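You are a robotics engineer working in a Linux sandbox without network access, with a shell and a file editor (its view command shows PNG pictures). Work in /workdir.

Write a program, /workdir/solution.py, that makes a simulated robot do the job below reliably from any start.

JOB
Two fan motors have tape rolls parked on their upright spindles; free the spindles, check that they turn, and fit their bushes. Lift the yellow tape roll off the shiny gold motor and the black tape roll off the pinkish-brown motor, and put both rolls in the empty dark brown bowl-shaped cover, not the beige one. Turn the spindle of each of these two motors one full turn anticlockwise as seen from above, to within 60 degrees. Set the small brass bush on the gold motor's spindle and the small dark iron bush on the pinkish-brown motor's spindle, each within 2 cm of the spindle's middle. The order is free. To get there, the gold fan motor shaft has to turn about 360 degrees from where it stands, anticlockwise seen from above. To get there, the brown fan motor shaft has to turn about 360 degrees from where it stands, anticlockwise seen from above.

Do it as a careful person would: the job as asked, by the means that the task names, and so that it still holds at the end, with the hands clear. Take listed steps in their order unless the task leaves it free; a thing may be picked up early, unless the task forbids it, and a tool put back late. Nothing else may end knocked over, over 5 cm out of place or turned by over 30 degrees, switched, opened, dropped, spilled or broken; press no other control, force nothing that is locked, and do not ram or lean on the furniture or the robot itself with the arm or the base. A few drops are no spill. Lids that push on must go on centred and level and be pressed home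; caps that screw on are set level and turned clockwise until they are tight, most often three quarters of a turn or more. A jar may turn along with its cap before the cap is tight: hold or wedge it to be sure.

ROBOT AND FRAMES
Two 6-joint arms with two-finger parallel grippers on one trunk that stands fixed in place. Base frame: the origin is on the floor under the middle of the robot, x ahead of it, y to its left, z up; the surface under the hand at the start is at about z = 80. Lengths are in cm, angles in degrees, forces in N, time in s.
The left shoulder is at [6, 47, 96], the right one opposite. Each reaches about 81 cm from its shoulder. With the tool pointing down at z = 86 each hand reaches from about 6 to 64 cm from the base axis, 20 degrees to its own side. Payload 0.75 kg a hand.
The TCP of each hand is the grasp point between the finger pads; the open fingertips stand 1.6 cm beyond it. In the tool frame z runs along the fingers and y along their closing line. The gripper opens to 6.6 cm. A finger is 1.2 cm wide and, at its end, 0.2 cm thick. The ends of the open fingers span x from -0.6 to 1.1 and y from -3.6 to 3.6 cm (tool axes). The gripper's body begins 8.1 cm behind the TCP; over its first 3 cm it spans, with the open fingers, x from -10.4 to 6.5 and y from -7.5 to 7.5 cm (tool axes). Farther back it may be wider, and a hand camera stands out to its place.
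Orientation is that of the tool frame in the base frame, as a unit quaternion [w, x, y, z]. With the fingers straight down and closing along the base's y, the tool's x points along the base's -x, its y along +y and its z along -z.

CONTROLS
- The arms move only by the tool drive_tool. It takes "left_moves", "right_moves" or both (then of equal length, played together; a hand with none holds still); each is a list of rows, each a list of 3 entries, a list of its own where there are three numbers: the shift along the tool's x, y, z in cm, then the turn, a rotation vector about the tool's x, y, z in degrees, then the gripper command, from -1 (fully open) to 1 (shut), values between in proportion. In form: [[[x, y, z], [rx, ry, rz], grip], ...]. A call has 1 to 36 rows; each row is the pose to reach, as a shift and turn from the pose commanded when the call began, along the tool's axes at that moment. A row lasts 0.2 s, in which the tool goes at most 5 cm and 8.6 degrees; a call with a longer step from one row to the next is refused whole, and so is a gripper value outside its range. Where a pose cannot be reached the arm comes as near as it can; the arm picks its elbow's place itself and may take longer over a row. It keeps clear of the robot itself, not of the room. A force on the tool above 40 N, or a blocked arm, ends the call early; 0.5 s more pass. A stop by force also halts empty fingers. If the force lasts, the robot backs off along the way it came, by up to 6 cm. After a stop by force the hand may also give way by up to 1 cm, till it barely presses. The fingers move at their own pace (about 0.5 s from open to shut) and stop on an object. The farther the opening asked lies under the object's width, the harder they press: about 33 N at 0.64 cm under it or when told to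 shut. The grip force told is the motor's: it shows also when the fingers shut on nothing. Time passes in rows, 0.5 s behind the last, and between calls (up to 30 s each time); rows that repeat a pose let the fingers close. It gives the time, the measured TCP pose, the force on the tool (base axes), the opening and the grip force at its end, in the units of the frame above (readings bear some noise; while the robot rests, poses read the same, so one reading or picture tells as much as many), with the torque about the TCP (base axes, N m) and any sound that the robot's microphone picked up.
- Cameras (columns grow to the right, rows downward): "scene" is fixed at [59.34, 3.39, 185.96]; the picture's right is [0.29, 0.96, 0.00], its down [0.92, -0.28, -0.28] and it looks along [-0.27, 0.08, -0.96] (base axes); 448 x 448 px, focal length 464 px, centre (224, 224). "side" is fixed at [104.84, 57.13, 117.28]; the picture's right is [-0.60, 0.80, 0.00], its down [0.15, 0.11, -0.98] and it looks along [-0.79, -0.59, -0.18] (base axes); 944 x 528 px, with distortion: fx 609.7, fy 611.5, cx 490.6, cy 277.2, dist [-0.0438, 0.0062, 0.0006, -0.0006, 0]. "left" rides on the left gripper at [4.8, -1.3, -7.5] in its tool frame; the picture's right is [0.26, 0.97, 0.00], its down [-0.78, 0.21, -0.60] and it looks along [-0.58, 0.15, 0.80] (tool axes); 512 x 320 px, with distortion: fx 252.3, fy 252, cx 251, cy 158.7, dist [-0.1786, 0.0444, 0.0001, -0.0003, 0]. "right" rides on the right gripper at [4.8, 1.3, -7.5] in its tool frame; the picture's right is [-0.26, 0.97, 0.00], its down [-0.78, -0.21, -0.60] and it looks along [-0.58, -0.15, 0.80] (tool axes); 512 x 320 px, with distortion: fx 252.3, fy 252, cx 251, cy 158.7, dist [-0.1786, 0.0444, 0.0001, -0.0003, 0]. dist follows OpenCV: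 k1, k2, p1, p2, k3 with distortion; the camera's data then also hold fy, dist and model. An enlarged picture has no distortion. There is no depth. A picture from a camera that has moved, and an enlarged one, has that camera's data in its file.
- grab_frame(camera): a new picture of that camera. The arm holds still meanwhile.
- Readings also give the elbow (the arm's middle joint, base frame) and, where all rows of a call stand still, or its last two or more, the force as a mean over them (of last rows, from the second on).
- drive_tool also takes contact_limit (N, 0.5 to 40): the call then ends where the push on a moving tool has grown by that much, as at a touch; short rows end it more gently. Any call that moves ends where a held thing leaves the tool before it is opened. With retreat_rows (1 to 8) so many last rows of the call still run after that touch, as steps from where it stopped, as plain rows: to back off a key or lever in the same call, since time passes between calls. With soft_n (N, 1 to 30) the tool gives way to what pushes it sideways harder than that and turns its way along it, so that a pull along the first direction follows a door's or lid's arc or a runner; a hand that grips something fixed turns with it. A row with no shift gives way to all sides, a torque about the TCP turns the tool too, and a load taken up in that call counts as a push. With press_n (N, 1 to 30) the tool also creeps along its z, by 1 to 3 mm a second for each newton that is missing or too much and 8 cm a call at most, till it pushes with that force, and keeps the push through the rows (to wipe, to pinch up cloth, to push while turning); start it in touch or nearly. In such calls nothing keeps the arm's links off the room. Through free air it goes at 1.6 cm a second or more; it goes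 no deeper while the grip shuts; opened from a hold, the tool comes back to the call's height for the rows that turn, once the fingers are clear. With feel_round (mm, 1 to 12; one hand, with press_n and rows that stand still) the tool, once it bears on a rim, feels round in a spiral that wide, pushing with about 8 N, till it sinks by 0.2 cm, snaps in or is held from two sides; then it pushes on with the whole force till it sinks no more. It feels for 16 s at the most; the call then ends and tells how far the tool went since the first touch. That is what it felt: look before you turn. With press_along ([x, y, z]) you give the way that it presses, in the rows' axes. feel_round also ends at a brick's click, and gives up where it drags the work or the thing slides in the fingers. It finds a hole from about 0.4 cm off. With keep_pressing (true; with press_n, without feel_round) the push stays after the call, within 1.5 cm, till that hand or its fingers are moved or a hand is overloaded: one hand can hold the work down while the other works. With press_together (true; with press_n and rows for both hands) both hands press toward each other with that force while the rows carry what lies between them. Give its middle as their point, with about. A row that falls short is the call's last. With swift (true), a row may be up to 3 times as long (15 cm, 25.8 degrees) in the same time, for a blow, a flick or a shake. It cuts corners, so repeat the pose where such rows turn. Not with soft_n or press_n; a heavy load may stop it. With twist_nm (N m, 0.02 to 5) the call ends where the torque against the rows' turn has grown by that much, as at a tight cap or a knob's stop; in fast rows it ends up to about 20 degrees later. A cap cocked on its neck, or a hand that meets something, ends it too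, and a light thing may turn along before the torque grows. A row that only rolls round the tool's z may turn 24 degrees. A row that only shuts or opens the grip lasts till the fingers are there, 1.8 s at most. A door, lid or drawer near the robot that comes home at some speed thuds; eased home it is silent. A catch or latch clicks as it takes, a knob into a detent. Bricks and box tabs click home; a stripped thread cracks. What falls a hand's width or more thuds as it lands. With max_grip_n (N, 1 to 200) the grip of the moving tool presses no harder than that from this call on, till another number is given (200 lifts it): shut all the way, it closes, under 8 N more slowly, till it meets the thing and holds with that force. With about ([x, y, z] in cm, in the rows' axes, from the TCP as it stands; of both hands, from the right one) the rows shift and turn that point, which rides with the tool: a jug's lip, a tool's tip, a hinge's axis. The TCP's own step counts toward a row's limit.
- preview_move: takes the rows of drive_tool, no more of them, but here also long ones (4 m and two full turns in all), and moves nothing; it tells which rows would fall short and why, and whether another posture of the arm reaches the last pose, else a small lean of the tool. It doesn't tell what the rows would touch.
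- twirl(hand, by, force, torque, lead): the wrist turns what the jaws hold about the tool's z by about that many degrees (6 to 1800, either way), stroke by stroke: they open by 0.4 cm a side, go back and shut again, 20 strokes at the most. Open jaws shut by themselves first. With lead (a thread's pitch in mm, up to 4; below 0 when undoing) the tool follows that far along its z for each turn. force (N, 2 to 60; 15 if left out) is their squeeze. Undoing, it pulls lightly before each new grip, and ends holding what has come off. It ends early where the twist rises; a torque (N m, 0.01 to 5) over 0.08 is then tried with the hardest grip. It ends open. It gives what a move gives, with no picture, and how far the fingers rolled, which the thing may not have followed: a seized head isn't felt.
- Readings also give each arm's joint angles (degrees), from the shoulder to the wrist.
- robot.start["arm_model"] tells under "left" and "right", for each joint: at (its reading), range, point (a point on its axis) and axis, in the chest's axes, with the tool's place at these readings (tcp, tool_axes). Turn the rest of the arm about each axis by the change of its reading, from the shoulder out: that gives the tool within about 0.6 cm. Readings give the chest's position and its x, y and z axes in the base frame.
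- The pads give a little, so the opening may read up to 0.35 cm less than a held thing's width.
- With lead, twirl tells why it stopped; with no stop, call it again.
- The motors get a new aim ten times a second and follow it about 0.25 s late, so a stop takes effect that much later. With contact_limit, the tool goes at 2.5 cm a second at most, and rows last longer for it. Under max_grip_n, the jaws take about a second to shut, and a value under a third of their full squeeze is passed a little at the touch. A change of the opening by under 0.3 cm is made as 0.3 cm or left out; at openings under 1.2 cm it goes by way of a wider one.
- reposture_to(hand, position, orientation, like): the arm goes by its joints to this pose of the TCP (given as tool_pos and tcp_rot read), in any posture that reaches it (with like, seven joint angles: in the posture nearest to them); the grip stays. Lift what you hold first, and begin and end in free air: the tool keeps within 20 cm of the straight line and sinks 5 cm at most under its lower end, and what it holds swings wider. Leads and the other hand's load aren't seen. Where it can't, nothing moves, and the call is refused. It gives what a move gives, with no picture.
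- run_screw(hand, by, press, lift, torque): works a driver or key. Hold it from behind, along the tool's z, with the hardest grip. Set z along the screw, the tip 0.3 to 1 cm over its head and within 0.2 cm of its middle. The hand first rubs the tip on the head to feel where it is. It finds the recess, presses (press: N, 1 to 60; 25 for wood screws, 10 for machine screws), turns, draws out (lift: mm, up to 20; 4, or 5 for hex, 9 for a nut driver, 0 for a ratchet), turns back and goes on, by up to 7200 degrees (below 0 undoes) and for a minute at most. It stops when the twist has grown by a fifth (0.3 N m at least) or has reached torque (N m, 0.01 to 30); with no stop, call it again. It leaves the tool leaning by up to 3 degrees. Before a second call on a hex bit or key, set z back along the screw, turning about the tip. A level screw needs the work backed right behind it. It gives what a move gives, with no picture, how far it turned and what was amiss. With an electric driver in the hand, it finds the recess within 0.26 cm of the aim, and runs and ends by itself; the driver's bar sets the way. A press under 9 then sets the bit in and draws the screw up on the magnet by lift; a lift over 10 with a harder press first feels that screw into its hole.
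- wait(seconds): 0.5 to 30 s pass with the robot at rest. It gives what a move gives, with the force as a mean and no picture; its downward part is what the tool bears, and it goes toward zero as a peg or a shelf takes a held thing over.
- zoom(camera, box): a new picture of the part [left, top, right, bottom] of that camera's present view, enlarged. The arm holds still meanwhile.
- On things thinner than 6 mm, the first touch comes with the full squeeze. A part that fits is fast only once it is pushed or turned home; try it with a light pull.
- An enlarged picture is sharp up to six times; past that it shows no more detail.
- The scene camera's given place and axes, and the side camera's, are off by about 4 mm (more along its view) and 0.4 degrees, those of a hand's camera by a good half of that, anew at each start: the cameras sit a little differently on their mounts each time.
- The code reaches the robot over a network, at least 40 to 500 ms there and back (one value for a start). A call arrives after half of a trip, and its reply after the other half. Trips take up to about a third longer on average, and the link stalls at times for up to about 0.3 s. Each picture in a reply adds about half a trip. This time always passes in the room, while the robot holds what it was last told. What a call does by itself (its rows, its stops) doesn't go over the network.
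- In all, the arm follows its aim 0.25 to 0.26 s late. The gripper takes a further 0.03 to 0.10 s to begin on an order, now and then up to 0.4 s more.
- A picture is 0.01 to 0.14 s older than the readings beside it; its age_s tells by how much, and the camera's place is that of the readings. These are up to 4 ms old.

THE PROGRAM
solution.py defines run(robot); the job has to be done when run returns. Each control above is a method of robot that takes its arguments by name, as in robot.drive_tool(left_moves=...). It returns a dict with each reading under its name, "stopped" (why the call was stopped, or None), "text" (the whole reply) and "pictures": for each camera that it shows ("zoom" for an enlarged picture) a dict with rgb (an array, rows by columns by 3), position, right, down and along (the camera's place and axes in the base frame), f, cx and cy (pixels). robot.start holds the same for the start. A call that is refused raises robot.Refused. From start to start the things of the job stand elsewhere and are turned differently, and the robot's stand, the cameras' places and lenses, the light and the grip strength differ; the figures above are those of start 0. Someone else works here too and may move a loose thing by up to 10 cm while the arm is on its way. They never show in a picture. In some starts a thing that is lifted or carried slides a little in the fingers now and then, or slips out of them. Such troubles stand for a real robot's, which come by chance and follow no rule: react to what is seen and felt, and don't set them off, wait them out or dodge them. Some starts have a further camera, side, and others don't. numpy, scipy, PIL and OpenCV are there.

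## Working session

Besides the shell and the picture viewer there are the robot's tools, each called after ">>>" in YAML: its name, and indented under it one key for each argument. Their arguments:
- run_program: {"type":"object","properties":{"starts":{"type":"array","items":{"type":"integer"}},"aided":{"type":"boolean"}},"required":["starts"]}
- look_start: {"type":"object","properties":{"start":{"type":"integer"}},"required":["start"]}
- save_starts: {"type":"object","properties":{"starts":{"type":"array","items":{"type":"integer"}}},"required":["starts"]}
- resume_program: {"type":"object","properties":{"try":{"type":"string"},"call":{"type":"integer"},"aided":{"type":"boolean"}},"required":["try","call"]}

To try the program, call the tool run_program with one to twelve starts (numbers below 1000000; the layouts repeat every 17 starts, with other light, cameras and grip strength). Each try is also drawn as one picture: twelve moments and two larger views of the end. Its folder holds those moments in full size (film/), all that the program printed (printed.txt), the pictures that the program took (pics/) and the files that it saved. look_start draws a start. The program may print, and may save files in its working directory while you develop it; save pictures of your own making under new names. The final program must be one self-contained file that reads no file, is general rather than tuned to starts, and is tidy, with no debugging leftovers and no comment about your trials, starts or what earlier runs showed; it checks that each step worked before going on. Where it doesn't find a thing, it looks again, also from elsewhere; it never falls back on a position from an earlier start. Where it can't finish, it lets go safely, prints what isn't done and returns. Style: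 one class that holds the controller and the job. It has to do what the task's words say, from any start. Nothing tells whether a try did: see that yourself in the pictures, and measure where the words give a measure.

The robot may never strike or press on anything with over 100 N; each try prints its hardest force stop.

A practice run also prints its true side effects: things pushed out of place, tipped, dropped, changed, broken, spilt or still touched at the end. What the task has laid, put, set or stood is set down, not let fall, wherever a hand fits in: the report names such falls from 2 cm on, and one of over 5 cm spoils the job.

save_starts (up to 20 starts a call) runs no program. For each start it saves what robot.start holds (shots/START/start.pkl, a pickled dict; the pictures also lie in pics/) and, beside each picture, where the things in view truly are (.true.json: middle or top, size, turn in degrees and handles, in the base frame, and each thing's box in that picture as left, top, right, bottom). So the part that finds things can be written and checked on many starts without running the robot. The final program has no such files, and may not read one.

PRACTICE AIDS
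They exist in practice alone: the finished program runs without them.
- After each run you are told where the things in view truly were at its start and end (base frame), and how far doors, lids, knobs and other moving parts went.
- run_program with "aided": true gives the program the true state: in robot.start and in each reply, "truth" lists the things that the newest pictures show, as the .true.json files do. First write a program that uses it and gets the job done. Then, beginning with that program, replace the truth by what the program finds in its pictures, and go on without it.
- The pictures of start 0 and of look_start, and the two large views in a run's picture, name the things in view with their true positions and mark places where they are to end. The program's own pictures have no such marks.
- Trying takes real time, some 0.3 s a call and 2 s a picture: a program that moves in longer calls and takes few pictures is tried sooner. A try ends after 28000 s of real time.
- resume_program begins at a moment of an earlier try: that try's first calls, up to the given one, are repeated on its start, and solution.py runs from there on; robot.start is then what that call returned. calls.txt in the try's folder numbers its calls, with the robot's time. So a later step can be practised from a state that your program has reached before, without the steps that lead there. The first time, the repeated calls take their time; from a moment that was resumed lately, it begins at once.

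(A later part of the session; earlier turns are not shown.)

```bash
cd /workdir; cat dev/head.py; sed -n 1,420p dev/job.py
```

```text
"""Frees two fan motor spindles, turns each once round and fits their bushes.

Everything in the job is round, so each thing is described by its circular edges and found by
fitting those to a picture. The fixed camera says roughly where things are. The hand cameras,
calibrated on their own fingers, then give each pose in the frame that the arm reads, so the
arm's own errors drop out. Lengths are in cm, angles in degrees.
"""
import cv2
import numpy as np
from scipy.spatial.transform import Rotation

UP = np.array([0.0, 0.0, 1.0])
BENCH = 80.0
STAND_FRONT, STAND_TOP = 18.5, 82.5
HALVES = np.array([[38.0, -14.0, BENCH], [38.0, 24.0, BENCH]])
TRIES = 6

# A shape is given about its own axis: edge circles (r, z), straight sides (r, z0, z1), the
# material that can hide them (r0, r1, z0, z1), the circles to search for, and circles on which
# its colour is read.
SHAPES = {
    "yellow roll": {
        "height": 1.8, "radius": 2.0, "opening": 5.0, "bulk": [(0, 2.0, 1.8)],
        "rings": [(2.0, 1.72), (1.92, 1.8), (1.28, 1.8), (1.2, 1.72), (2.0, 0.07)],
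        "walls": [(2.0, 0.15, 1.65)],
        "solid": [(1.2, 2.0, 0.07, 1.72), (1.28, 1.92, 0, 1.8)],
        "marks": [(2.0, 1.8), (1.2, 1.8)], "paint": (1.6, 1.8)},
    "black roll": {
        "height": 1.8, "radius": 3.0, "opening": 6.6, "bulk": [(0, 3.0, 1.8)],
        "rings": [(3.0, 1.72), (2.92, 1.8), (1.7, 1.77), (1.61, 1.7), (3.0, 0.06)],
        "walls": [(3.0, 0.15, 1.65)],
        "solid": [(1.61, 3.0, 0.06, 1.7), (1.72, 2.92, 0, 1.78)],
        "marks": [(3.0, 1.8), (1.62, 1.8)], "paint": (2.3, 1.8)},
    "brass bush": {
        "height": 1.4, "radius": 1.6, "opening": 4.2, "bulk": [(0, 1.6, 1.4)],
        "rings": [(0.775, 1.32), (0.857, 1.4), (1.22, 1.4), (1.3, 1.32), (1.6, 0.11), (1.52, 0.2),
                  (1.3, 0.2), (0.78, 0.07), (0.86, 0), (1.52, 0)],
        "walls": [(1.3, 0.3, 1.25)],
        "solid": [(0.78, 1.3, 0.07, 1.32), (0.86, 1.22, 0, 1.4), (0.86, 1.6, 0, 0.11)],
        "marks": [(0.8, 1.4), (1.28, 1.4), (1.6, 0.1)], "paint": (1.04, 1.4)},
    "cover": {
        "height": 4.5, "radius": 7.0, "bulk": [(5.7, 7.0, 4.5), (0, 7.0, 0.6)],
        "rings": [(5.85, 4.29), (7.0, 4.33), (6.84, 4.5), (2.09, 1.55), (1.76, 1.52)],
        "walls": [],
        "solid": [(5.87, 6.2, 1.5, 4.25), (5.87, 6.95, 4.0, 4.25), (1.78, 2.08, 0, 1.5)],
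        "marks": [(5.85, 4.3), (6.95, 4.3), (2.09, 1.55), (1.76, 1.55)], "paint": (6.3, 4.3)},
    "gold motor": {
        "height": 3.0, "radius": 8.6, "level": 6.4,
        "bulk": [(0, 0.8, 3.0), (0, 2.5, 0), (0, 5.5, -0.8), (0, 7.4, -1.6), (0, 8.6, -3.2)],
        "rings": [(0.438, 3.0), (0.678, 3.0), (1.235, 0.1), (0.86, 0.08), (2.015, -0.06), (2.39, -0.57),
                  (8.6, -3.5), (7.48, -3.05)],
        "walls": [(0.75, 0.3, 2.8)],
        "solid": [(0, 0.75, 0, 2.92), (0, 2, -1, -0.08), (0, 5, -3, -0.9), (0, 6.7, -3, -1.6),
                  (0, 7.2, -3.4, -2.3), (0, 8.5, -3.8, -3.4)],
        "marks": [(8.6, -3.4), (7.3, -2.8)], "paint": (4.5, -0.9)},
    "brown motor": {
        "height": 2.0, "radius": 9.5, "level": 8.4,
        "bulk": [(0, 0.8, 2.0), (0, 2.5, 0), (0, 6.0, -0.9), (0, 8.2, -2.1), (0, 9.5, -4.7)],
        "rings": [(0.442, 2.0), (0.684, 2.0), (1.235, 0.06), (0.87, 0.12), (2.01, -0.06), (2.39, -0.6),
                  (9.5, -4.9), (8.24, -4.42)],
        "walls": [(0.75, 0.3, 1.8)],
        "solid": [(0, 0.75, 0, 1.92), (0, 2, -1, -0.08), (0, 5.3, -4, -1.1), (0, 7.4, -4, -2.1),
                  (0, 8.0, -4.8, -3.0), (0, 9.4, -5.3, -4.9)],
        "marks": [(9.5, -4.86), (8.1, -4.0)], "paint": (4.5, -0.9)},
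}
SHAPES["iron bush"] = SHAPES["brass bush"]

# The gripper, in the tool frame with the jaws shut (for the finger on the +y side).
TIP = np.array([0.3, 0.0, 1.65])
FINGER_EDGES = np.array([[[-0.19, 0.0, 1.59], [0.81, 0.035, 1.71]],
                         [[-0.19, 0.0, 1.59], [-2.03, 0.51, -3.5]],
                         [[0.81, 0.035, 1.71], [1.7, 2.28, -3.0]]])
FINGER_ROOT = np.array([[-2.9, 0.75, -6.0], [2.6, 0.75, -6.0], [2.3, 3.7, -6.0], [-2.0, 3.7, -6.0]])
GRIPPER_BODY = np.array([[x, y, -8.1] for x in np.linspace(-10.4, 6.5, 7) for y in np.linspace(-7.5, 7.5, 7)]
                        + [[x, y, -6.5] for x in (3.5, 6.5) for y in (-3, 0, 3)])
FULL_OPENING = 6.6

# The arm: the length of its two links, the wrist's distance behind the TCP, how far it may go
# from the shoulder with ease, and the greatest lean of the tool.
LINK, WRIST = 30.3, 20.0
EASY_REACH, FULL_REACH = 56.0, 59.6
MOST_LEAN = 40
TURNING_LEANS = range(-30, 43, 6)
CRAMPED = 14

# The six joints among the readings and those of them that work in the arm's upright plane; the
# middle and half width of the band in which friction lets each trail its command (first
# guesses); and the least move worth asking of each.
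JOINTS = [0, 1, 3, 4, 5, 6]
PITCHING = np.array([False, True, True, False, True, False])
LAG = np.array([[0.0, -0.55, -0.05, 0.0, 0.0, 0.0], [0.13, 1.2, 0.43, 0.22, 0.22, 0.2]])
LEAST = np.array([0.02, 0.1, 0.05, 0.05, 0.05, 0.1])

# A bush meets its spindle this far short of the middle and tilted by so much.
HOOK = 0.3
HOOK_TILT = 10.0



def circle(centre, axis, r, z, count=40):
    u, v = across(axis)
    t = np.linspace(0, 2 * np.pi, count, endpoint=False)[:, None]
    return centre + z * axis + r * (np.cos(t) * u + np.sin(t) * v)


def body(shape, pose):
    """Points on the edges of a thing in a pose."""
    return np.vstack([circle(pose["centre"], pose["axis"], r, z) for r, z in shape["rings"]])


def middle_of(shape, pose):
    return pose["centre"] + 0.5 * shape["height"] * pose["axis"]


def merit(pose):
    """How surely a fit is right: more matched edge counts for more."""
    return (pose["match"] - 0.3) * np.sqrt(pose["points"])


def support(pose):
    """The normal of what a thing lies on, as its own axis tells it."""
    axis = pose["axis"]
    return axis * np.sign(axis[2]) if abs(axis[2]) > 0.8 else UP


def colour_of(pic, shape, pose):
    r, z = shape["paint"]
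    uv = project(pic, circle(pose["centre"], pose["axis"], r, z if pose["axis"][2] > 0.8 else 0.5 * z))[None]
    seen = sample(pic["clear"], uv)[0] > 0.99
    return np.median(sample(pic["colour"], uv)[0][seen], 0) + 1 if seen.sum() > 4 else None


def looks_like(name, pic, pose, lenient=False):
    """Whether the colour at a pose suits the named thing, judged against the picture's
    brightness. If lenient, it only has to be not plainly wrong."""
    colour = colour_of(pic, SHAPES[name], pose)
    if colour is None:
        return lenient
    red, blue, light = colour[0] / colour[1], colour[2] / colour[1], colour[1] / pic["grey"]
    brassy = (0.815 - blue) / 0.05 + np.log(light / 1.25) / 0.35
    sunlit = lenient and colour[1] > 245 and blue < 0.93
    return {"yellow roll": red < 1.25 and (blue < 0.65 or colour[1] - colour[2] > 58 or sunlit),
            "black roll": blue > 0.7 and red < 1.3 and light < (2.3 if lenient else 1.3),
            "brass bush": brassy > (-1 if lenient else 0.3) and red < 1.35 and blue > 0.55,
            "iron bush": brassy < (1 if lenient else 0.3) and (0.9 if lenient else 0.96) < red < 1.4 and blue < 1.04,
            "cover": lenient or (light < 1.65 and blue > 0.8),
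            "gold motor": lenient or (light > 1.6 and blue < 0.93),
            "brown motor": lenient or (light < 1.75 and blue > 0.82 and red > 1.07)}[name]


def hide(pic, pts):
    """Marks the part of a picture that a convex body covers as unusable."""
    uv = project(pic, pts)
    uv = uv[np.isfinite(uv).all(1)].clip(-2e4, 2e4).astype(np.int32)
    if len(uv) > 2:
        hull = cv2.convexHull(uv)
        cv2.fillConvexPoly(pic["clear"], hull, 0)
        cv2.polylines(pic["clear"], [hull], True, 0, 5)


def finger(side, opening):
    """Points over the surface of one finger, in the tool frame."""
    tip = FINGER_EDGES[0][[0, 1, 1, 0]]
    t = np.linspace(0, 1, 24)[:, None, None]
    pts = (tip + t * (FINGER_ROOT - tip)).reshape(-1, 3)
    return (pts + [0, opening / 2, 0]) * [1, side, 1]


def turn_between(a, b):
    """The least rotation that takes direction a to direction b."""
    cross = np.cross(a, b)
    size = np.linalg.norm(cross)
    return Rotation.from_rotvec(cross / max(size, 1e-9) * np.arctan2(size, a @ b)).as_matrix()


def attitude(heading, lean, axis=UP):
    """Tool axes for fingers that point down the axis and lean out towards the heading."""
    return turn_between(UP, axis) @ Rotation.from_euler("ZY", [heading, 180 - lean], degrees=True).as_matrix()


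def lean_of(axis):
    """The lean of the tool at which a thing with this axis in the tool frame is upright."""
    return float(np.degrees(np.arctan2(-axis[0], -axis[2])))


def level(heading):
    return np.array([np.cos(np.radians(heading)), np.sin(np.radians(heading)), 0.0])


def angle_between(a, b):
    return float(np.degrees(np.arccos(np.clip(a @ b, -1, 1))))


def jacobian(model, angles):
    """The shift of the fingertips and the turn of the tool for a degree of each joint."""
    rot, shift, axes, points = np.eye(3), np.zeros(3), [], []
    for i, angle in zip(JOINTS, angles):
        axis, point = rot @ model["axis"][i], rot @ model["point"][i] + shift
        turn = Rotation.from_rotvec(axis * (angle - model["at"][i]), degrees=True).as_matrix()
        rot, shift = turn @ rot, turn @ (shift - point) + point
        axes.append(axis)
        points.append(point)
    tip = rot @ (model["tcp"] + TIP @ model["tool_axes"]) + shift
    return np.hstack([np.radians(np.cross(axes, tip - points)), axes]).T


def difference(pose, other):
    """The shift and turn that lead from one (place, axes) to another."""
    return np.r_[other[0] - pose[0], Rotation.from_matrix(other[1] @ pose[1].T).as_rotvec(degrees=True)]


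def advanced(pose, step):
    return pose[0] + step[:3], Rotation.from_rotvec(step[3:], degrees=True).as_matrix() @ pose[1]


class SpindleJob:
    SIDES = {"left": ("gold motor", "yellow roll", "brass bush"),
             "right": ("brown motor", "black roll", "iron bush")}

    def __init__(self, robot):
        self.robot = robot
        self.now = dict(robot.start)
        self.model = self.now["arm_model"]
        chest = np.array(self.now["chest position"])
        self.shoulder = {h: chest + self.model[h]["point"][1] for h in self.SIDES}
        self.aim = {h: self.reading(h) for h in self.SIDES}
        self.tilt_error = {h: np.zeros(3) for h in self.SIDES}
        self.lag = {h: LAG.copy() for h in self.SIDES}
        self.grip = {h: -1.0 for h in self.SIDES}
        self.held = {h: None for h in self.SIDES}
        self.lens = dict(robot.start["pictures"])
        self.mount, self.mount_error, self.grey = {}, {}, {}
        for hand in self.SIDES:
            tip, rot = self.reading(hand)
            pic = self.lens[hand]
            self.mount[hand] = rot.T @ (pic["position"] - tip), rot.T @ self.camera_axes(pic)
            self.mount_error[hand] = np.zeros(3)
        self.where = {}
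        self.offset = {h: np.zeros(3) for h in self.SIDES}
        self.spindle = {}
        self.turned = {h: 0.0 for h in self.SIDES}
        self.lifted, self.laid, self.freed = set(), set(), set()
        self.cover_side = None
        self.before = prepare(self.lens["scene"])
        self.bench_edge = np.inf
        self.tries, self.random = 0, np.random.default_rng(0)

    # ---- moving

    def call(self, control, **args):
        reply = getattr(self.robot, control)(**args)
        self.now.update(reply)
        return reply

    def reading(self, hand):
        """The fingertips' place and the tool's axes as the arm reads them."""
        w, x, y, z = self.now[f"{hand}_tcp_rot"]
        rot = Rotation.from_quat([x, y, z, w]).as_matrix()
        return self.now[f"{hand}_tool_pos"] + rot @ TIP, rot

    def skew(self, hand, tip):
        """The rotation from the axes that the arm reads to the true ones; it swings with the arm."""
        swing = Rotation.from_euler("z", self.heading(hand, tip), degrees=True)
        return Rotation.from_rotvec(swing.apply(self.tilt_error[hand])).as_matrix()

    def tip(self, hand):
        return self.reading(hand)[0]

    def axes(self, hand):
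        tip, rot = self.reading(hand)
        return self.skew(hand, tip) @ rot

    def opening(self, hand):
        return self.now[f"{hand}_gripper_width"]

    def follow(self, hand, path, touching=False, planar=False):
        """Drives through poses (fingertip place, tool axes). Each joint is commanded ahead by as
        much as friction makes it trail; planar leaves the joints that work sideways at rest."""
        model, (middle, band) = self.model[hand], self.lag[hand]
        most = max(FULL_REACH, self.stretch(hand, self.tip(hand), self.axes(hand)))
        if max(self.stretch(hand, *pose) for pose in path) > most:
            raise RuntimeError(f"the {hand} hand cannot reach so far")
        path = [(tip, self.skew(hand, tip).T @ axes) for tip, axes in path]
        last, aims = self.reading(hand), [self.aim[hand]]
        angles = np.array(self.now[f"{hand}_joint angles"])[JOINTS]
        way, pending = np.zeros(6), np.zeros(6)
        working = PITCHING if planar else np.ones(6, bool)
        resting = np.where(working, np.linalg.solve(jacobian(model, angles), difference(last, aims[0])), middle)
        for pose in path:
            moves = jacobian(model, angles)
            change = np.linalg.solve(moves, difference(last, pose))
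            angles, pending, last = angles + change, pending + change, pose
            way = np.where(working & (abs(pending) > LEAST), np.sign(pending), way)
            pending[way * pending > 0] = 0
            aim = advanced(pose, moves @ np.where(way == 0, resting, middle + way * band))
            step = difference(aims[-1], aim)
            count = int(max(np.linalg.norm(step[:3]) / 4.5, np.linalg.norm(step[3:]) / 8.4)) + 1
            aims += [advanced(aims[-1], step * (k + 1) / count) for k in range(count)]
        for first in range(1, len(aims), 36):
            tip, rot = self.aim[hand]
            rows = [[(rot.T @ (place - axes @ TIP - tip) + TIP).tolist(),
                     Rotation.from_matrix(rot.T @ axes).as_rotvec(degrees=True).tolist(), self.grip[hand]]
                    for place, axes in aims[first:first + 36]]
            reply = self.call("drive_tool", **{f"{hand}_moves": rows})
            stopped = reply["stopped"] or ("out of reach" if "out of reach" in reply["text"] else None)
            reached = self.reading(hand)
            self.aim[hand] = reached if stopped else aims[first:first + 36][-1]
            self.check_hold(hand)
            if stopped:
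                raise RuntimeError(f"the {hand} hand was stopped: {stopped}")
        if not touching:
            trail = np.linalg.solve(moves, difference(reached, self.aim[hand]))
            self.trails(hand, way, trail, angles)
            surprise = abs(way) * np.clip(trail - middle - way * band, -1, 1)
            middle += 0.4 * surprise
            band[:] = np.maximum(band + 0.12 * way * surprise, 0.5 * LAG[1])

    def trails(self, *things):
        pass

    def check_hold(self, hand):
        held = self.held[hand]
        if held and self.opening(hand) < 1.2 * SHAPES[held["name"]]["radius"]:
            self.held[hand] = None
            raise RuntimeError(f"the {held['name']} slipped out of the fingers")

    def line(self, hand, tip, axes, pace=4.0):
        start, rot = self.tip(hand), self.axes(hand)
        turn = Rotation.from_matrix(axes @ rot.T).as_rotvec()
        count = 1.5 * max(np.linalg.norm(tip - start) / pace, np.degrees(np.linalg.norm(turn)) / 8)
        count = int(np.clip(np.ceil(count), 1, 36))
        ease = [t * t * (3 - 2 * t) for t in np.arange(1, count + 1) / count]
        return [(start + t * (tip - start), Rotation.from_rotvec(t * turn).as_matrix() @ rot) for t in ease]

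    def move(self, hand, tip, axes=None, within=1.0, pace=4.0, touching=False):
        """Takes the fingertips to a place, correcting till they are within so much of it."""
        axes = self.axes(hand) if axes is None else axes
        stalls = 0
        for _ in range(3 if touching else 7):
            start = self.tip(hand)
            self.follow(hand, self.line(hand, tip, axes, pace), touching)
            miss = np.linalg.norm(self.tip(hand) - tip)
            stalls = stalls + 1 if miss > 0.9 and np.linalg.norm(self.tip(hand) - start) < 0.1 else 0
            if miss < within or stalls == 2:
                break
        if miss > within + 0.5:
            raise RuntimeError(f"the {hand} hand stays {miss:.1f} cm short")

    def rise(self, hand, height, within=1.0, pace=4.0):
        """Takes the fingertips up to a height, drawing them in only as far as the reach requires."""
        tip, axes = self.tip(hand), self.axes(hand)
        if tip[2] < height - 0.5:
            tip, inwards = np.r_[tip[:2], height], -level(self.heading(hand, tip))
            self.move(hand, tip + 1.2 * max(self.stretch(hand, tip, axes) - FULL_REACH + 1, 0) * inwards, axes, within, pace)

    def swivel(self, hand, distance):
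        """Shifts the fingertips a little to the arm's left by turning its first joint alone."""
        pivot, start = self.shoulder[hand], self.tip(hand)
        left, radius = level(self.heading(hand, start) + 90), np.linalg.norm((start - pivot)[:2])
        for _ in range(4):
            short = distance - (self.tip(hand) - start) @ left
            if abs(short) < 0.025:
                break
            turn = Rotation.from_rotvec(short / radius * UP).as_matrix()
            self.follow(hand, [(pivot + turn @ (self.tip(hand) - pivot), turn @ self.axes(hand))] * 2)

    def travel(self, hand, tip, axes, height, within=1.0):
        """Moves to a place by a way that keeps the fingertips at least at a height."""
        if np.linalg.norm((tip - self.tip(hand))[:2]) > 3:
            self.rise(hand, height, within=1.5)
            if tip[2] < height - 0.5:
                self.move(hand, np.r_[tip[:2], height], axes, within=1.5)
        self.move(hand, tip, axes, within)

    def jaws(self, hand, opening):
        grip = float(np.clip(1 - 2 * opening / FULL_OPENING, -1, 1))
        if grip != self.grip[hand]:
            self.grip[hand] = grip
            self.call("drive_tool", **{f"{hand}_moves": [[[0, 0, 0], [0, 0, 0], grip]]})

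    def heading(self, hand, place):
        out = place - self.shoulder[hand]
        return float(np.degrees(np.arctan2(out[1], out[0])))

    def wrist(self, hand, tip, axes):
        """Where the wrist is in this pose, seen from the shoulder."""
        return tip - self.skew(hand, tip).T @ axes @ (TIP + [0, 0, WRIST]) - self.shoulder[hand]

    def stretch(self, hand, tip, axes):
        return np.linalg.norm(self.wrist(hand, tip, axes))

    def bend(self, hand, tip, axes):
        """The sine of the wrist's bend down or sideways; a straight wrist cannot steer the tool."""
        wrist = self.wrist(hand, tip, axes)
        pitch = np.arcsin(unit(wrist)[2]) - np.arccos(min(np.linalg.norm(wrist) / (2 * LINK), 1))
        out = unit(wrist * [1, 1, 0])
        below = np.sin(pitch) * out - np.cos(pitch) * UP
        return np.hypot(max(axes[:, 2] @ below, 0), axes[:, 2] @ np.cross(UP, out))

    def lean_for(self, hand, tip, swing=0):
        """The least outward lean that brings a place within easy reach."""
        for lean in range(0, MOST_LEAN, 2):
            if self.stretch(hand, tip, attitude(self.heading(hand, tip) + swing, lean)) <= EASY_REACH:
                return lean
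        return MOST_LEAN

    def hover(self, hand, tip):
        """Takes the open hand over the things on the bench to a place to look from."""
        self.travel(hand, tip, attitude(self.heading(hand, tip), self.lean_for(hand, tip)), BENCH + 14)
        self.jaws(hand, FULL_OPENING)

    def look_down(self, hand, place):
        """Brings the hand's camera over a place, from another side at each new try."""
        self.hover(hand, place - 3 * level(self.heading(hand, place) + 100 * np.sin(2 * self.tries)) + 12 * UP)

    def park(self, hand):
        """Takes a hand up and out of the fixed camera's view of the bench, and there sets the
        arm's command anew."""
        place = np.r_[(self.shoulder[hand] + (20 if hand == "left" else 23) * level(20))[:2], BENCH + 31]
        here, axes = self.tip(hand), attitude(20, 0)
        if np.linalg.norm(here - place) < 3:
            return
        if here[2] < BENCH + 13:
            self.rise(hand, min(here[2] + 5, BENCH + 14), within=2.5)
            here = np.r_[(here - 2 * level(self.heading(hand, here)))[:2], BENCH + 15]
            self.move(hand, here, attitude(self.heading(hand, here), self.lean_for(hand, here)), within=2.5)
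        self.move(hand, place, axes, within=2.5)
        x, y, z, w = Rotation.from_matrix(axes).as_quat()
        reply = self.call("reposture_to", hand=hand, position=(place - axes @ TIP).tolist(),
                          orientation=[w, x, y, z], like=self.now[f"{hand}_joint angles"])
        self.aim[hand] = self.reading(hand) if reply["stopped"] else (place, axes)

    def stand_back(self):
        for hand in self.SIDES:
            if not self.held[hand] and self.opening(hand) < 3.5:
                self.jaws(hand, 4.0)
            self.park(hand)

    # ---- seeing

    @staticmethod
    def camera_axes(pic):
        return np.stack([pic["right"], pic["down"], pic["along"]], 1)

    def place_camera(self, pic, hand, tip, axes):
        """Gives a hand's picture the camera's place and axes for a true pose of the tool."""
        pic["tool"] = tip - axes @ TIP, axes
        pic["position"] = tip + axes @ (self.mount[hand][0] + self.mount_error[hand])
        pic["right"], pic["down"], pic["along"] = (axes @ self.mount[hand][1]).T

    def picture(self, camera, around=None, size=None, bare=False):
        """A new picture; with around and size (cm), enlarged to that part of the room."""
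        if around is None:
            pic = self.lens[camera] = self.call("grab_frame", camera=camera)["pictures"][camera]
        else:
            view = dict(self.lens[camera])
            if camera in self.SIDES:
                self.place_camera(view, camera, self.tip(camera), self.axes(camera))
            frame = np.array(view["rgb"].shape[1::-1], float)
            half = 0.5 * size * view["f"] / np.linalg.norm(around - view["position"]) * frame / frame[1]
            half = np.clip(half, frame / 14, frame / 2.2)
            middle = np.clip(np.nan_to_num(project(view, around)), half, frame - half)
            box = np.r_[middle - half, middle + half].round().astype(int).tolist()
            pic = self.call("zoom", camera=camera, box=box)["pictures"]["zoom"]
        pic = prepare(pic)
        if around is None or camera not in self.grey:
            self.grey[camera] = float(np.median(pic["colour"][..., 1]))
        pic["grey"] = self.grey[camera]
        if camera in self.SIDES:
            rot = self.camera_axes(pic) @ self.mount[camera][1].T
            tip = pic["position"] - rot @ self.mount[camera][0]
            self.place_camera(pic, camera, tip, self.skew(camera, tip) @ rot)
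            pos, rot = pic["tool"]
            for side in () if bare else (-1, 1):
                hide(pic, pos + finger(side, self.opening(camera)) @ rot.T)
        return pic

    def calibrate(self, hand):
        """Finds where the hand camera truly sits by fitting the outline of the open fingers."""
        pic = self.picture(hand, bare=True)
        pos, rot = pic["tool"]
        ends = np.vstack([(FINGER_EDGES + [0, self.opening(hand) / 2, 0]) * [1, side, 1] for side in (-1, 1)]) @ rot.T
        t = np.linspace(0.12, 0.88, 18)[:, None, None]
        pts = pos + (ends[:, 0] + t * (ends[:, 1] - ends[:, 0])).reshape(-1, 3)
        tangents = np.tile(unit(ends[:, 1] - ends[:, 0]), (len(t), 1))
        shift, random = np.zeros(3), np.random.default_rng(0)
        spread = np.r_[[0.5] * 3, [1e-5] * 3]
        for reach, window, scatter in ((32, 6, 0.3), (12, 3, 0.06), (6, 1.5, 0.02)):
            edges = nearby_edges(pic, pts + shift, tangents, pos, reach)
            if edges is None:
                return
            seeds = random.normal(size=(120, 6)) * np.r_[[scatter] * 3, 0, 0, 0]
            motion, share = best_motion(edges, np.r_[-shift, 0, 0, 0], spread, seeds, window)
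            shift = shift + motion[:3]
        if share > 0.5:
            self.mount_error[hand] = self.mount_error[hand] - rot.T @ shift
        self.note("calibrate", hand, self.mount_error[hand], share)

    def note(self, *things):
        pass

    def could_stand(self, name, place):
        """Whether a place is on the bench, within a hand's reach and, for a small thing, off the motors."""
        motors = [pose["centre"] for other, pose in self.where.items() if "motor" in other and SHAPES[name]["radius"] < 4]
        return (place[0] > STAND_FRONT and all(np.linalg.norm((place - motor)[:2]) > 8 for motor in motors)
                and any(np.linalg.norm((place - shoulder)[:2]) < FULL_REACH + 12 for shoulder in self.shoulder.values()))

    def survey(self, name, camera):
        """Searches a camera's view of the bench for an upright thing; gives its pose or None."""
        shape, fixed = SHAPES[name], camera == "scene"
        if "motor" in name:
            shape = dict(shape, rings=shape["rings"][:2] + shape["rings"][-2:])
        views = [(self.picture(camera), HALVES.mean(0), 45)]
        if fixed and shape["radius"] < 4:
            views += [(self.picture(camera, middle, 50), middle, 25) for middle in HALVES]
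        found = [(score, place) for pic, middle, span in views
                 for place, score in candidates(pic, shape, middle + shape.get("level", 0) * UP, span, 30)
```

```bash
cd /workdir; sed -n 420,760p dev/job.py
```

```text
                 for place, score in candidates(pic, shape, middle + shape.get("level", 0) * UP, span, 30)
                 if self.could_stand(name, place) and looks_like(name, pic, {"centre": place, "axis": UP})]
        tried, poses = [], []
        for score, place in sorted(found, key=lambda f: -f[0]):
            if len(tried) == 7 or any(pose["match"] > 0.58 for pose in poses):
                break
            if all(np.linalg.norm(place - other) > 1.5 for other in tried):
                tried.append(place)
                close = self.picture(camera, place + 0.5 * shape["height"] * UP, 2 * shape["radius"] + 4)
                for centre, _ in candidates(close, shape, place, 1.5, 1):
                    pose = fit(close, shape, centre, UP, *((0.6, 0.5) if fixed else (1.5, 3)))
                    self.note("survey", name, camera, score, centre, pose and pose["match"], pose and colour_of(close, shape, pose), close["grey"])
                    if pose and pose["match"] > 0.45 and looks_like(name, close, pose):
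                        poses.append({"centre": centre, "axis": UP, "match": pose["match"]})
        return max(poses, key=lambda pose: pose["match"], default=None)

    def recognise(self, pic, name, place, span, least=0.45):
        """The pose of a thing that may lie any way up near a place, or None."""
        shape = SHAPES[name]
        poses = any_pose(pic, shape, place + 0.6 * shape["height"] * UP, span,
                         lambda pose: looks_like(name, pic, pose, lenient=True))
        poses = [p for p in poses if p["match"] > least and p["in_view"] > 0.6]
        best = max(poses, key=lambda p: merit(p) * (1.15 if abs(p["axis"][2]) > 0.985 else 1), default=None)
        if best:
            self.note("recognise", name, middle_of(shape, best), best["axis"], best["match"], best["points"], colour_of(pic, shape, best), pic["grey"])
        if best and "roll" in name and best["axis"][2] < 0:
            best.update(centre=best["centre"] + shape["height"] * best["axis"], axis=-best["axis"])
        return best

    def changes(self, name):
        """The places where the fixed camera's view has changed by about the size of a thing."""
        shape, pic, cell = SHAPES[name], self.picture("scene"), 0.3
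        grid = np.stack(np.meshgrid(np.arange(STAND_FRONT, 75, cell), np.arange(-42, 58, cell), 0.0), -1)[:, :, 0]
        grid[..., 2] = self.ground(grid)
        gain = np.median(pic["tone"], (0, 1)) / np.median(self.before["tone"], (0, 1))
        change = np.linalg.norm(cv2.GaussianBlur(pic["tone"] - gain * self.before["tone"], (0, 0), 0.8), axis=2)
        change = sample(np.float32(change), project(pic, grid + 0.6 * shape["height"] * UP))
        change = np.minimum(change, 2.0)
        width = 0.6 * shape["radius"] / cell
        blobs = cv2.GaussianBlur(change, (0, 0), width) - cv2.GaussianBlur(change, (0, 0), 3 * width)
        peaks = np.argwhere((blobs >= cv2.dilate(blobs, np.ones((15, 15), np.uint8))) & (blobs > 0.2))
        return [grid[i, j] for i, j in sorted(peaks, key=lambda p: -blobs[p[0], p[1]])[:5]]

    def ground(self, places):
        """The height of what is known to lie under places, spindles apart."""
        top = np.full(places.shape[:-1], BENCH)
        for name in {"cover", "gold motor", "brown motor"} & set(self.where):
            centre = self.where[name]["centre"]
            r = np.linalg.norm((places - centre)[..., :2], axis=-1)
            for r0, r1, z in SHAPES[name]["bulk"]:
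                top = np.where((r0 == 0) & (1 < r1) & (r < r1), np.maximum(top, centre[2] + z), top)
        return top

    def sightings(self, name):
        """Looks for a thing in one way after another: with the fixed camera, then with the hands'."""
        self.stand_back()
        radius, places = SHAPES[name]["radius"], self.changes(name) if name in self.lifted else []
        self.note("changes", *places)
        poses = [self.recognise(self.picture("scene", place, 2 * radius + 5), name, place, radius, 0.55) for place in places]
        yield max(filter(None, poses), key=merit, default=None)
        yield self.survey(name, "scene")
        for place in places[:3]:
            hand = min(self.SIDES, key=lambda h: np.linalg.norm(place - self.shoulder[h]))
            if not self.held[hand] and np.linalg.norm((place - self.shoulder[hand])[:2]) < EASY_REACH + 5:
                self.look_down(hand, place)
                pose = self.recognise(self.picture(hand, place, 2 * radius + 6), name, place, 2.5, 0.55)
                self.park(hand)
                yield pose
        for inwards in (60, 25):
            for hand, side in (("right", 1), ("left", -1)):
                if not self.held[hand]:
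                    self.hover(hand, np.r_[(self.shoulder[hand] + 28 * level(side * inwards))[:2], BENCH + 20])
                    pose = self.survey(name, hand)
                    self.park(hand)
                    yield pose

    def locate(self, name):
        """Where a thing is, roughly: as last seen, or else by a new search."""
        if name not in self.where:
            pose = self.where[name] = self.need(next(filter(None, self.sightings(name)), None), name)
            self.bench_edge = min(self.bench_edge, pose["centre"][0] - SHAPES[name]["radius"])
        return self.where[name]["centre"]

    def spot(self, pic, name, guess, span, tilt=4.0, shape=None, slack=0.4, least=0.42):
        """The pose of a thing in a hand picture, within span of a guess, or None."""
        shape = shape or SHAPES[name]
        starts = [guess["centre"]]
        if span:
            starts += [c for c, _ in candidates(pic, shape, guess["centre"], span, 3)]
        best, most = None, -np.inf
        for pose in filter(None, (fit(pic, shape, start, guess["axis"], slack, tilt) for start in starts)):
            away = np.linalg.norm((pose["centre"] - guess["centre"])[:2])
            sure = pose["match"] > 0.6 and away < 2      # glare may change its colour
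            if pose["match"] > least and pose["in_view"] > 0.2 and (sure or looks_like(name, pic, pose, lenient=True)):
                if pose["match"] - 0.08 * away > most:
                    best, most = pose, pose["match"] - 0.08 * away
        if best:
            self.note("spot", name, best["centre"], np.degrees(best["axis"][:2]), best["match"], best["in_view"], colour_of(pic, shape, best), pic["grey"])
        return best

    def need(self, pose, name):
        if pose is None:
            self.where.pop(name, None)
            raise RuntimeError(f"the {name} is not where it was looked for")
        return pose

    def spindle_shape(self, motor, load=None):
        shape = dict(SHAPES[motor])
        shape["marks"] = [(0.44, shape["height"]), (0.7, shape["height"])]
        if load:
            shape["solid"] = shape["solid"] + SHAPES[load]["solid"]
        return shape

    def view_motor(self, hand, loaded=False):
        """Looks at this hand's whole motor, whose upright axis also shows how far the tool is
        tilted from its reading. Gives the motor's pose and the picture."""
        motor, roll, _ = self.SIDES[hand]
        shape = self.spindle_shape(motor, roll if loaded else None)
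        pose = {"centre": self.locate(motor), "axis": UP}
        heading = self.heading(hand, pose["centre"])
        self.hover(hand, pose["centre"] - 7 * level(heading) + 9 * UP)
        self.calibrate(hand)
        for _ in range(3):
            pic = self.picture(hand)
            pose = self.need(self.spot(pic, motor, dict(pose, axis=UP), 4, shape=shape), motor)
            if angle_between(pose["axis"], UP) < 0.7:
                break
            self.tilt_error[hand] += Rotation.from_euler("z", -heading, degrees=True).apply(np.cross(pose["axis"], UP))
        self.spindle[hand] = pose
        return pose, pic

    def view_spindle(self, hand, guess, span=1.2, tilt=1.5, load=None):
        """Looks closely at the spindle under the hand, and at what the hand holds."""
        motor = self.SIDES[hand][0]
        pic = self.picture(hand, guess["centre"] + (0.55 * SHAPES[motor]["height"] + 0.3) * UP, 8.5)
        held = self.held[hand] and self.in_hand(hand, pic)
        shape = self.spindle_shape(motor, load)
        pose = self.spot(pic, motor, guess, span, tilt, shape) or self.spot(pic, motor, guess, span, tilt, shape, slack=1.2)
        self.spindle[hand] = self.need(pose, motor)
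        return pose, held, pic

    def in_hand(self, hand, pic):
        """Measures the held thing in the tool frame and hides it in the picture."""
        self.check_hold(hand)
        held = self.held[hand]
        pos, rot = pic["tool"]
        guess = {"centre": pos + rot @ held["centre"], "axis": rot @ held["axis"]}
        pose = self.spot(pic, held["name"], guess, 0, tilt=6, slack=0.6, least=0.36)
        if pose:
            held["centre"], held["axis"] = rot.T @ (pose["centre"] - pos), rot.T @ pose["axis"]
            self.note("in hand", held["centre"], np.degrees(held["axis"][:2]))
        shape, shown = SHAPES[held["name"]], pose or guess
        hide(pic, body(shape, shown))
        return shown

    # ---- handling

    def strain(self, hand, name, tip, axes):
        """How badly a pose suits the hand: for the arm's sake, or for want of room among the known things."""
        opening = SHAPES[name]["opening"]
        pts = np.vstack([finger(side, opening)[::3] for side in (-1, 1)] + [GRIPPER_BODY]) - TIP
        wanted = np.clip(-0.5 * pts[:, 2], 0.2, 1.5)
        pts = tip + pts @ axes.T
        gaps = [pts[:, 2] - BENCH + 0.3, np.maximum(pts[:, 0] - STAND_FRONT, pts[:, 2] - STAND_TOP)]
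        for other, pose in self.where.items():
            r = np.linalg.norm((pts - pose["centre"])[:, :2], axis=1)
            gaps += [np.maximum(np.maximum(r - r1, r0 - r), pts[:, 2] - pose["centre"][2] - top)
                     for r0, r1, top in SHAPES[other]["bulk"] if other != name]
        far = self.stretch(hand, tip + 2 * UP, axes) - EASY_REACH
        straight = max(0.35 - self.bend(hand, tip, axes), 0)
        return 4 * np.maximum(wanted - gaps, 0).max(1).sum() + max(far, 0) + 10 * max(far - 3, 0) + 60 * straight

    def whim(self):
        """A chance cost that grows with the tries, so that a choice which fails is not made for ever."""
        return self.random.uniform(0, 2 * max(self.tries - 1, 0))

    def between_motors(self):
        """The stretch of y in which the bench holds only things of the job."""
        ends = [self.where[motor]["centre"][1] for motor, _, _ in self.SIDES.values() if motor in self.where]
        return min(ends) - 9, max(ends) - 8

    def grip_point(self, name, pose, axes):
        """Where the fingertips go to hold a thing as deep as what it lies on allows."""
        shape, up = SHAPES[name], support(pose)
        waist = pose["centre"] + 0.6 * shape["height"] * pose["axis"]
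        room = ((waist - body(shape, pose)) @ up).max() - 0.3 - 0.5 * abs(axes[:, 0] @ up)
        return waist + axes[:, 2] * min(room / -(axes[:, 2] @ up), 0.8)

    def best_grip(self, hand, name, pose, leans):
        """The heading and lean that suit the hand best for taking a thing, with their cost. An
        upright thing is taken at one of the leans, a fallen one so that it can be turned upright."""
        out, up, axis = self.heading(hand, pose["centre"]), support(pose), pose["axis"]
        swings = range(-90, 91, 15)
        if axis[2] <= 0.8:
            leans = TURNING_LEANS if pose["centre"][1] < self.between_motors()[1] else range(0, 25, 6)
        if abs(axis[2]) <= 0.8:
            along = (np.degrees(np.arctan2(axis[1], axis[0])) - out + 90) % 180 - 90
            swings = [s for s in (along - 180, along, along + 180) if abs(s) < 115]
        choices = []
        for swing in swings:
            for lean in leans:
                axes = attitude(out + swing, lean, up)
                needed = lean_of(axes.T @ axis)
                left = max(needed - TURNING_LEANS[-1], TURNING_LEANS[0] - needed, 0)
                cost = self.strain(hand, name, self.grip_point(name, pose, axes), axes)
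                choices.append((cost + abs(swing) / 60 + abs(lean) / 15 + left / 5 + self.whim(), out + swing, lean))
        self.note("grip", hand, np.array(min(choices)) - [0, out, 0])
        return min(choices)

    def pick(self, hand, name, pose, heading, lean, clear):
        """Grips a thing across its outside and lifts it by clear; gives the pose it had."""
        shape, upright = SHAPES[name], pose["axis"][2] > 0.98
        for _ in range(3):
            axes = attitude(heading, lean, support(pose))
            self.move(hand, self.grip_point(name, pose, axes) + (clear - 0.3) * support(pose), axes, within=0.3, pace=2.0)
            pic = self.picture(hand, middle_of(shape, pose), 2 * shape["radius"] + 2.5)
            seen = self.spot(pic, name, pose, 1.5, tilt=2) if upright else self.spot(pic, name, pose, 0, tilt=6, slack=1.0)
            last, pose = pose, self.need(seen, name)
            if np.linalg.norm(pose["centre"] - last["centre"]) < 0.8 and angle_between(pose["axis"], last["axis"]) < 2.5:
                break
        up = support(pose)
        axes = attitude(heading, lean, up)
        axes = turn_between(axes[:, 1], unit(axes[:, 1] - (axes[:, 1] @ pose["axis"]) * pose["axis"])) @ axes
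        tip = self.grip_point(name, pose, axes)
        self.jaws(hand, shape["opening"])
        self.move(hand, tip + (((body(shape, pose) - tip) @ up).max() + 0.5) * up, axes, within=0.2, pace=1.5)
        self.move(hand, tip, axes, within=0.3, pace=0.5, touching=True)
        tip, axes = self.tip(hand), self.axes(hand)
        self.jaws(hand, 0)
        self.note("gripped", name, self.opening(hand))
        if not 1.2 * shape["radius"] < self.opening(hand) < 2 * shape["radius"] + 0.3:
            self.jaws(hand, shape["opening"])
            self.need(None, name)
        self.held[hand] = {"name": name, "centre": axes.T @ (pose["centre"] - tip) * [1, 0, 1] + TIP, "axis": axes.T @ pose["axis"]}
        self.where.pop(name, None)
        self.lifted.add(name)
        self.move(hand, self.tip(hand) + clear * UP, axes, pace=1.0)
        return pose

    def fetch(self, hand, name, leans):
        """Picks a loose thing up from where it lies."""
        shape, rough = SHAPES[name], self.where[name]
        place = middle_of(shape, rough) - 0.5 * shape["height"] * UP
        self.look_down(hand, place)
        pose = rough
        for span, least in ((4, 0.3), (1, 0.57 if name in self.lifted else 0.45)):
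            foot = middle_of(shape, pose) - 0.5 * shape["height"] * UP
            pic = self.picture(hand, middle_of(shape, pose), 2 * shape["radius"] + 2.5 * span)
            if name in self.lifted:
                pose = self.need(self.recognise(pic, name, foot, span, least), name)
            else:
                pose = self.need(self.spot(pic, name, pose, span, tilt=2, least=least), name)
        shift = middle_of(shape, rough) - middle_of(shape, pose)
        _, heading, lean = self.best_grip(hand, name, dict(pose, centre=pose["centre"] + np.clip(shift, -1, 1) * [1, 1, 0]), leans)
        self.move(hand, middle_of(shape, pose) + 7 * UP, attitude(heading, lean, support(pose)), pace=2.0)
        self.jaws(hand, shape["opening"])
        self.pick(hand, name, pose, heading, lean, 3.0 if pose["axis"][2] > 0.8 else 2 * shape["radius"] + 1)
        self.in_hand(hand, self.picture(hand, self.tip(hand), 2 * shape["radius"] + 2.5))

    def set_down(self, hand, taker, most=CRAMPED):
        """Puts the held thing, as near upright as the hand can turn it, on a clear part of the
        bench that the taker's hand reaches."""
        held = self.held[hand]
        name, shape = held["name"], SHAPES[held["name"]]
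        spots = np.array([[x, y, BENCH] for x in self.bench_edge + np.arange(6, 28, 3) for y in np.arange(*self.between_motors(), 3)])
        room = np.min([np.linalg.norm((spots - pose["centre"])[:, :2], axis=1) - SHAPES[other]["radius"]
                       for other, pose in self.where.items()], 0) - shape["radius"]
        needed, choices = lean_of(held["axis"]), []
        for spot, free in zip(spots, room):
            out = self.heading(hand, spot)
            if free < 1.5 or np.linalg.norm((spot - self.shoulder[taker])[:2]) > EASY_REACH + 10:
                continue
            for lean in sorted(TURNING_LEANS, key=lambda lean: abs(lean - needed))[:7:2]:
                for swing in range(-90, 91, 30):
                    cost = self.strain(hand, name, spot + UP, attitude(out + swing, lean)) + abs(lean - needed) / 5
                    cost += abs(swing) / 60 + max(6 - free, 0) / 2 + np.linalg.norm(spot - self.tip(hand)) / 15
                    choices.append((cost + self.whim(), tuple(spot), out + swing, lean))
        cost, spot, heading, lean = min(choices, default=(np.inf, None, None, None))
        if cost > most + abs(needed) / 5:
            raise RuntimeError(f"there is no room to put the {name} down")
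        self.note("set down", name, cost, np.array(spot), heading - self.heading(hand, np.array(spot)), lean, needed)
        axes = attitude(heading, lean)
        pose = {"centre": axes @ (held["centre"] - TIP), "axis": axes @ held["axis"]}
        lowest = min(body(shape, pose)[:, 2].min(), -0.7 * abs(axes[2, 0]))
        tip = spot - middle_of(shape, pose) * [1, 1, 0] + (0.15 - lowest) * UP
        here = self.tip(hand)
        height = self.ground(np.linspace(here, tip, 20)).max() + 2 * shape["radius"] + 4
        self.rise(hand, height, within=1.5)
        self.move(hand, np.r_[tip[:2], height], attitude(self.heading(hand, tip), max(lean, 0)), within=1.5)
        self.move(hand, tip + 3 * UP, axes)
        self.move(hand, tip, axes, within=0.4, pace=0.6, touching=True)
        self.release(hand, 6)
        self.where[name] = {"centre": np.array(spot), "axis": UP}

    def take(self, hand, name, least_lean):
        """Gets a loose thing into the hand, upright and well gripped. A fallen thing is set
        upright first, and one that is out of reach is brought nearer by the other hand."""
        shape, leans, any_lean = SHAPES[name], range(least_lean, MOST_LEAN + 1, 2), range(0, MOST_LEAN + 1, 4)
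        other = next(h for h in self.SIDES if h != hand)
        for _ in range(7):
            held = self.held[hand]
            if held:
                waist = held["centre"] + 0.6 * shape["height"] * held["axis"] - TIP
                if least_lean - 8 < lean_of(held["axis"]) < MOST_LEAN + 6 and abs(waist[0]) < 0.6 and waist[2] < 0.15:
                    return
                self.set_down(hand, hand)
            if self.held[other]:
                self.set_down(other, hand)
                self.park(other)
            self.locate(name)
            own = self.best_grip(hand, name, self.where[name], leans)[0]
            others = self.best_grip(other, name, self.where[name], any_lean)[0] if own > CRAMPED else np.inf
            if min(own, others) > 3 * CRAMPED:
                self.where.pop(name)
                raise RuntimeError(f"neither hand can get at the {name}")
            if others < own - 6:
                self.park(hand)
                if other not in self.spindle:
                    self.view_motor(other, loaded=True)
                self.fetch(other, name, any_lean)
            else:
                self.fetch(hand, name, leans)
        raise RuntimeError(f"the {name} cannot be gripped well")

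    def carrying(self, hand, centre, axis, heading):
        """The hand pose that puts the held thing at centre along axis."""
        held = self.held[hand]
        axes = attitude(heading, lean_of(held["axis"]), axis)
        axes = turn_between(axes @ held["axis"], axis) @ axes
        return centre + axes @ (TIP - held["centre"]), axes

    def release(self, hand, clear):
        self.held[hand] = None
        self.jaws(hand, self.opening(hand) + 1.0)
        self.rise(hand, self.tip(hand)[2] + clear, pace=1.5)

    # ---- the job

    def lift_roll(self, hand, least_lean):
        """Takes the roll off its spindle. Tells whether it was there: one that has slipped may not be."""
        motor, roll, _ = self.SIDES[hand]
```

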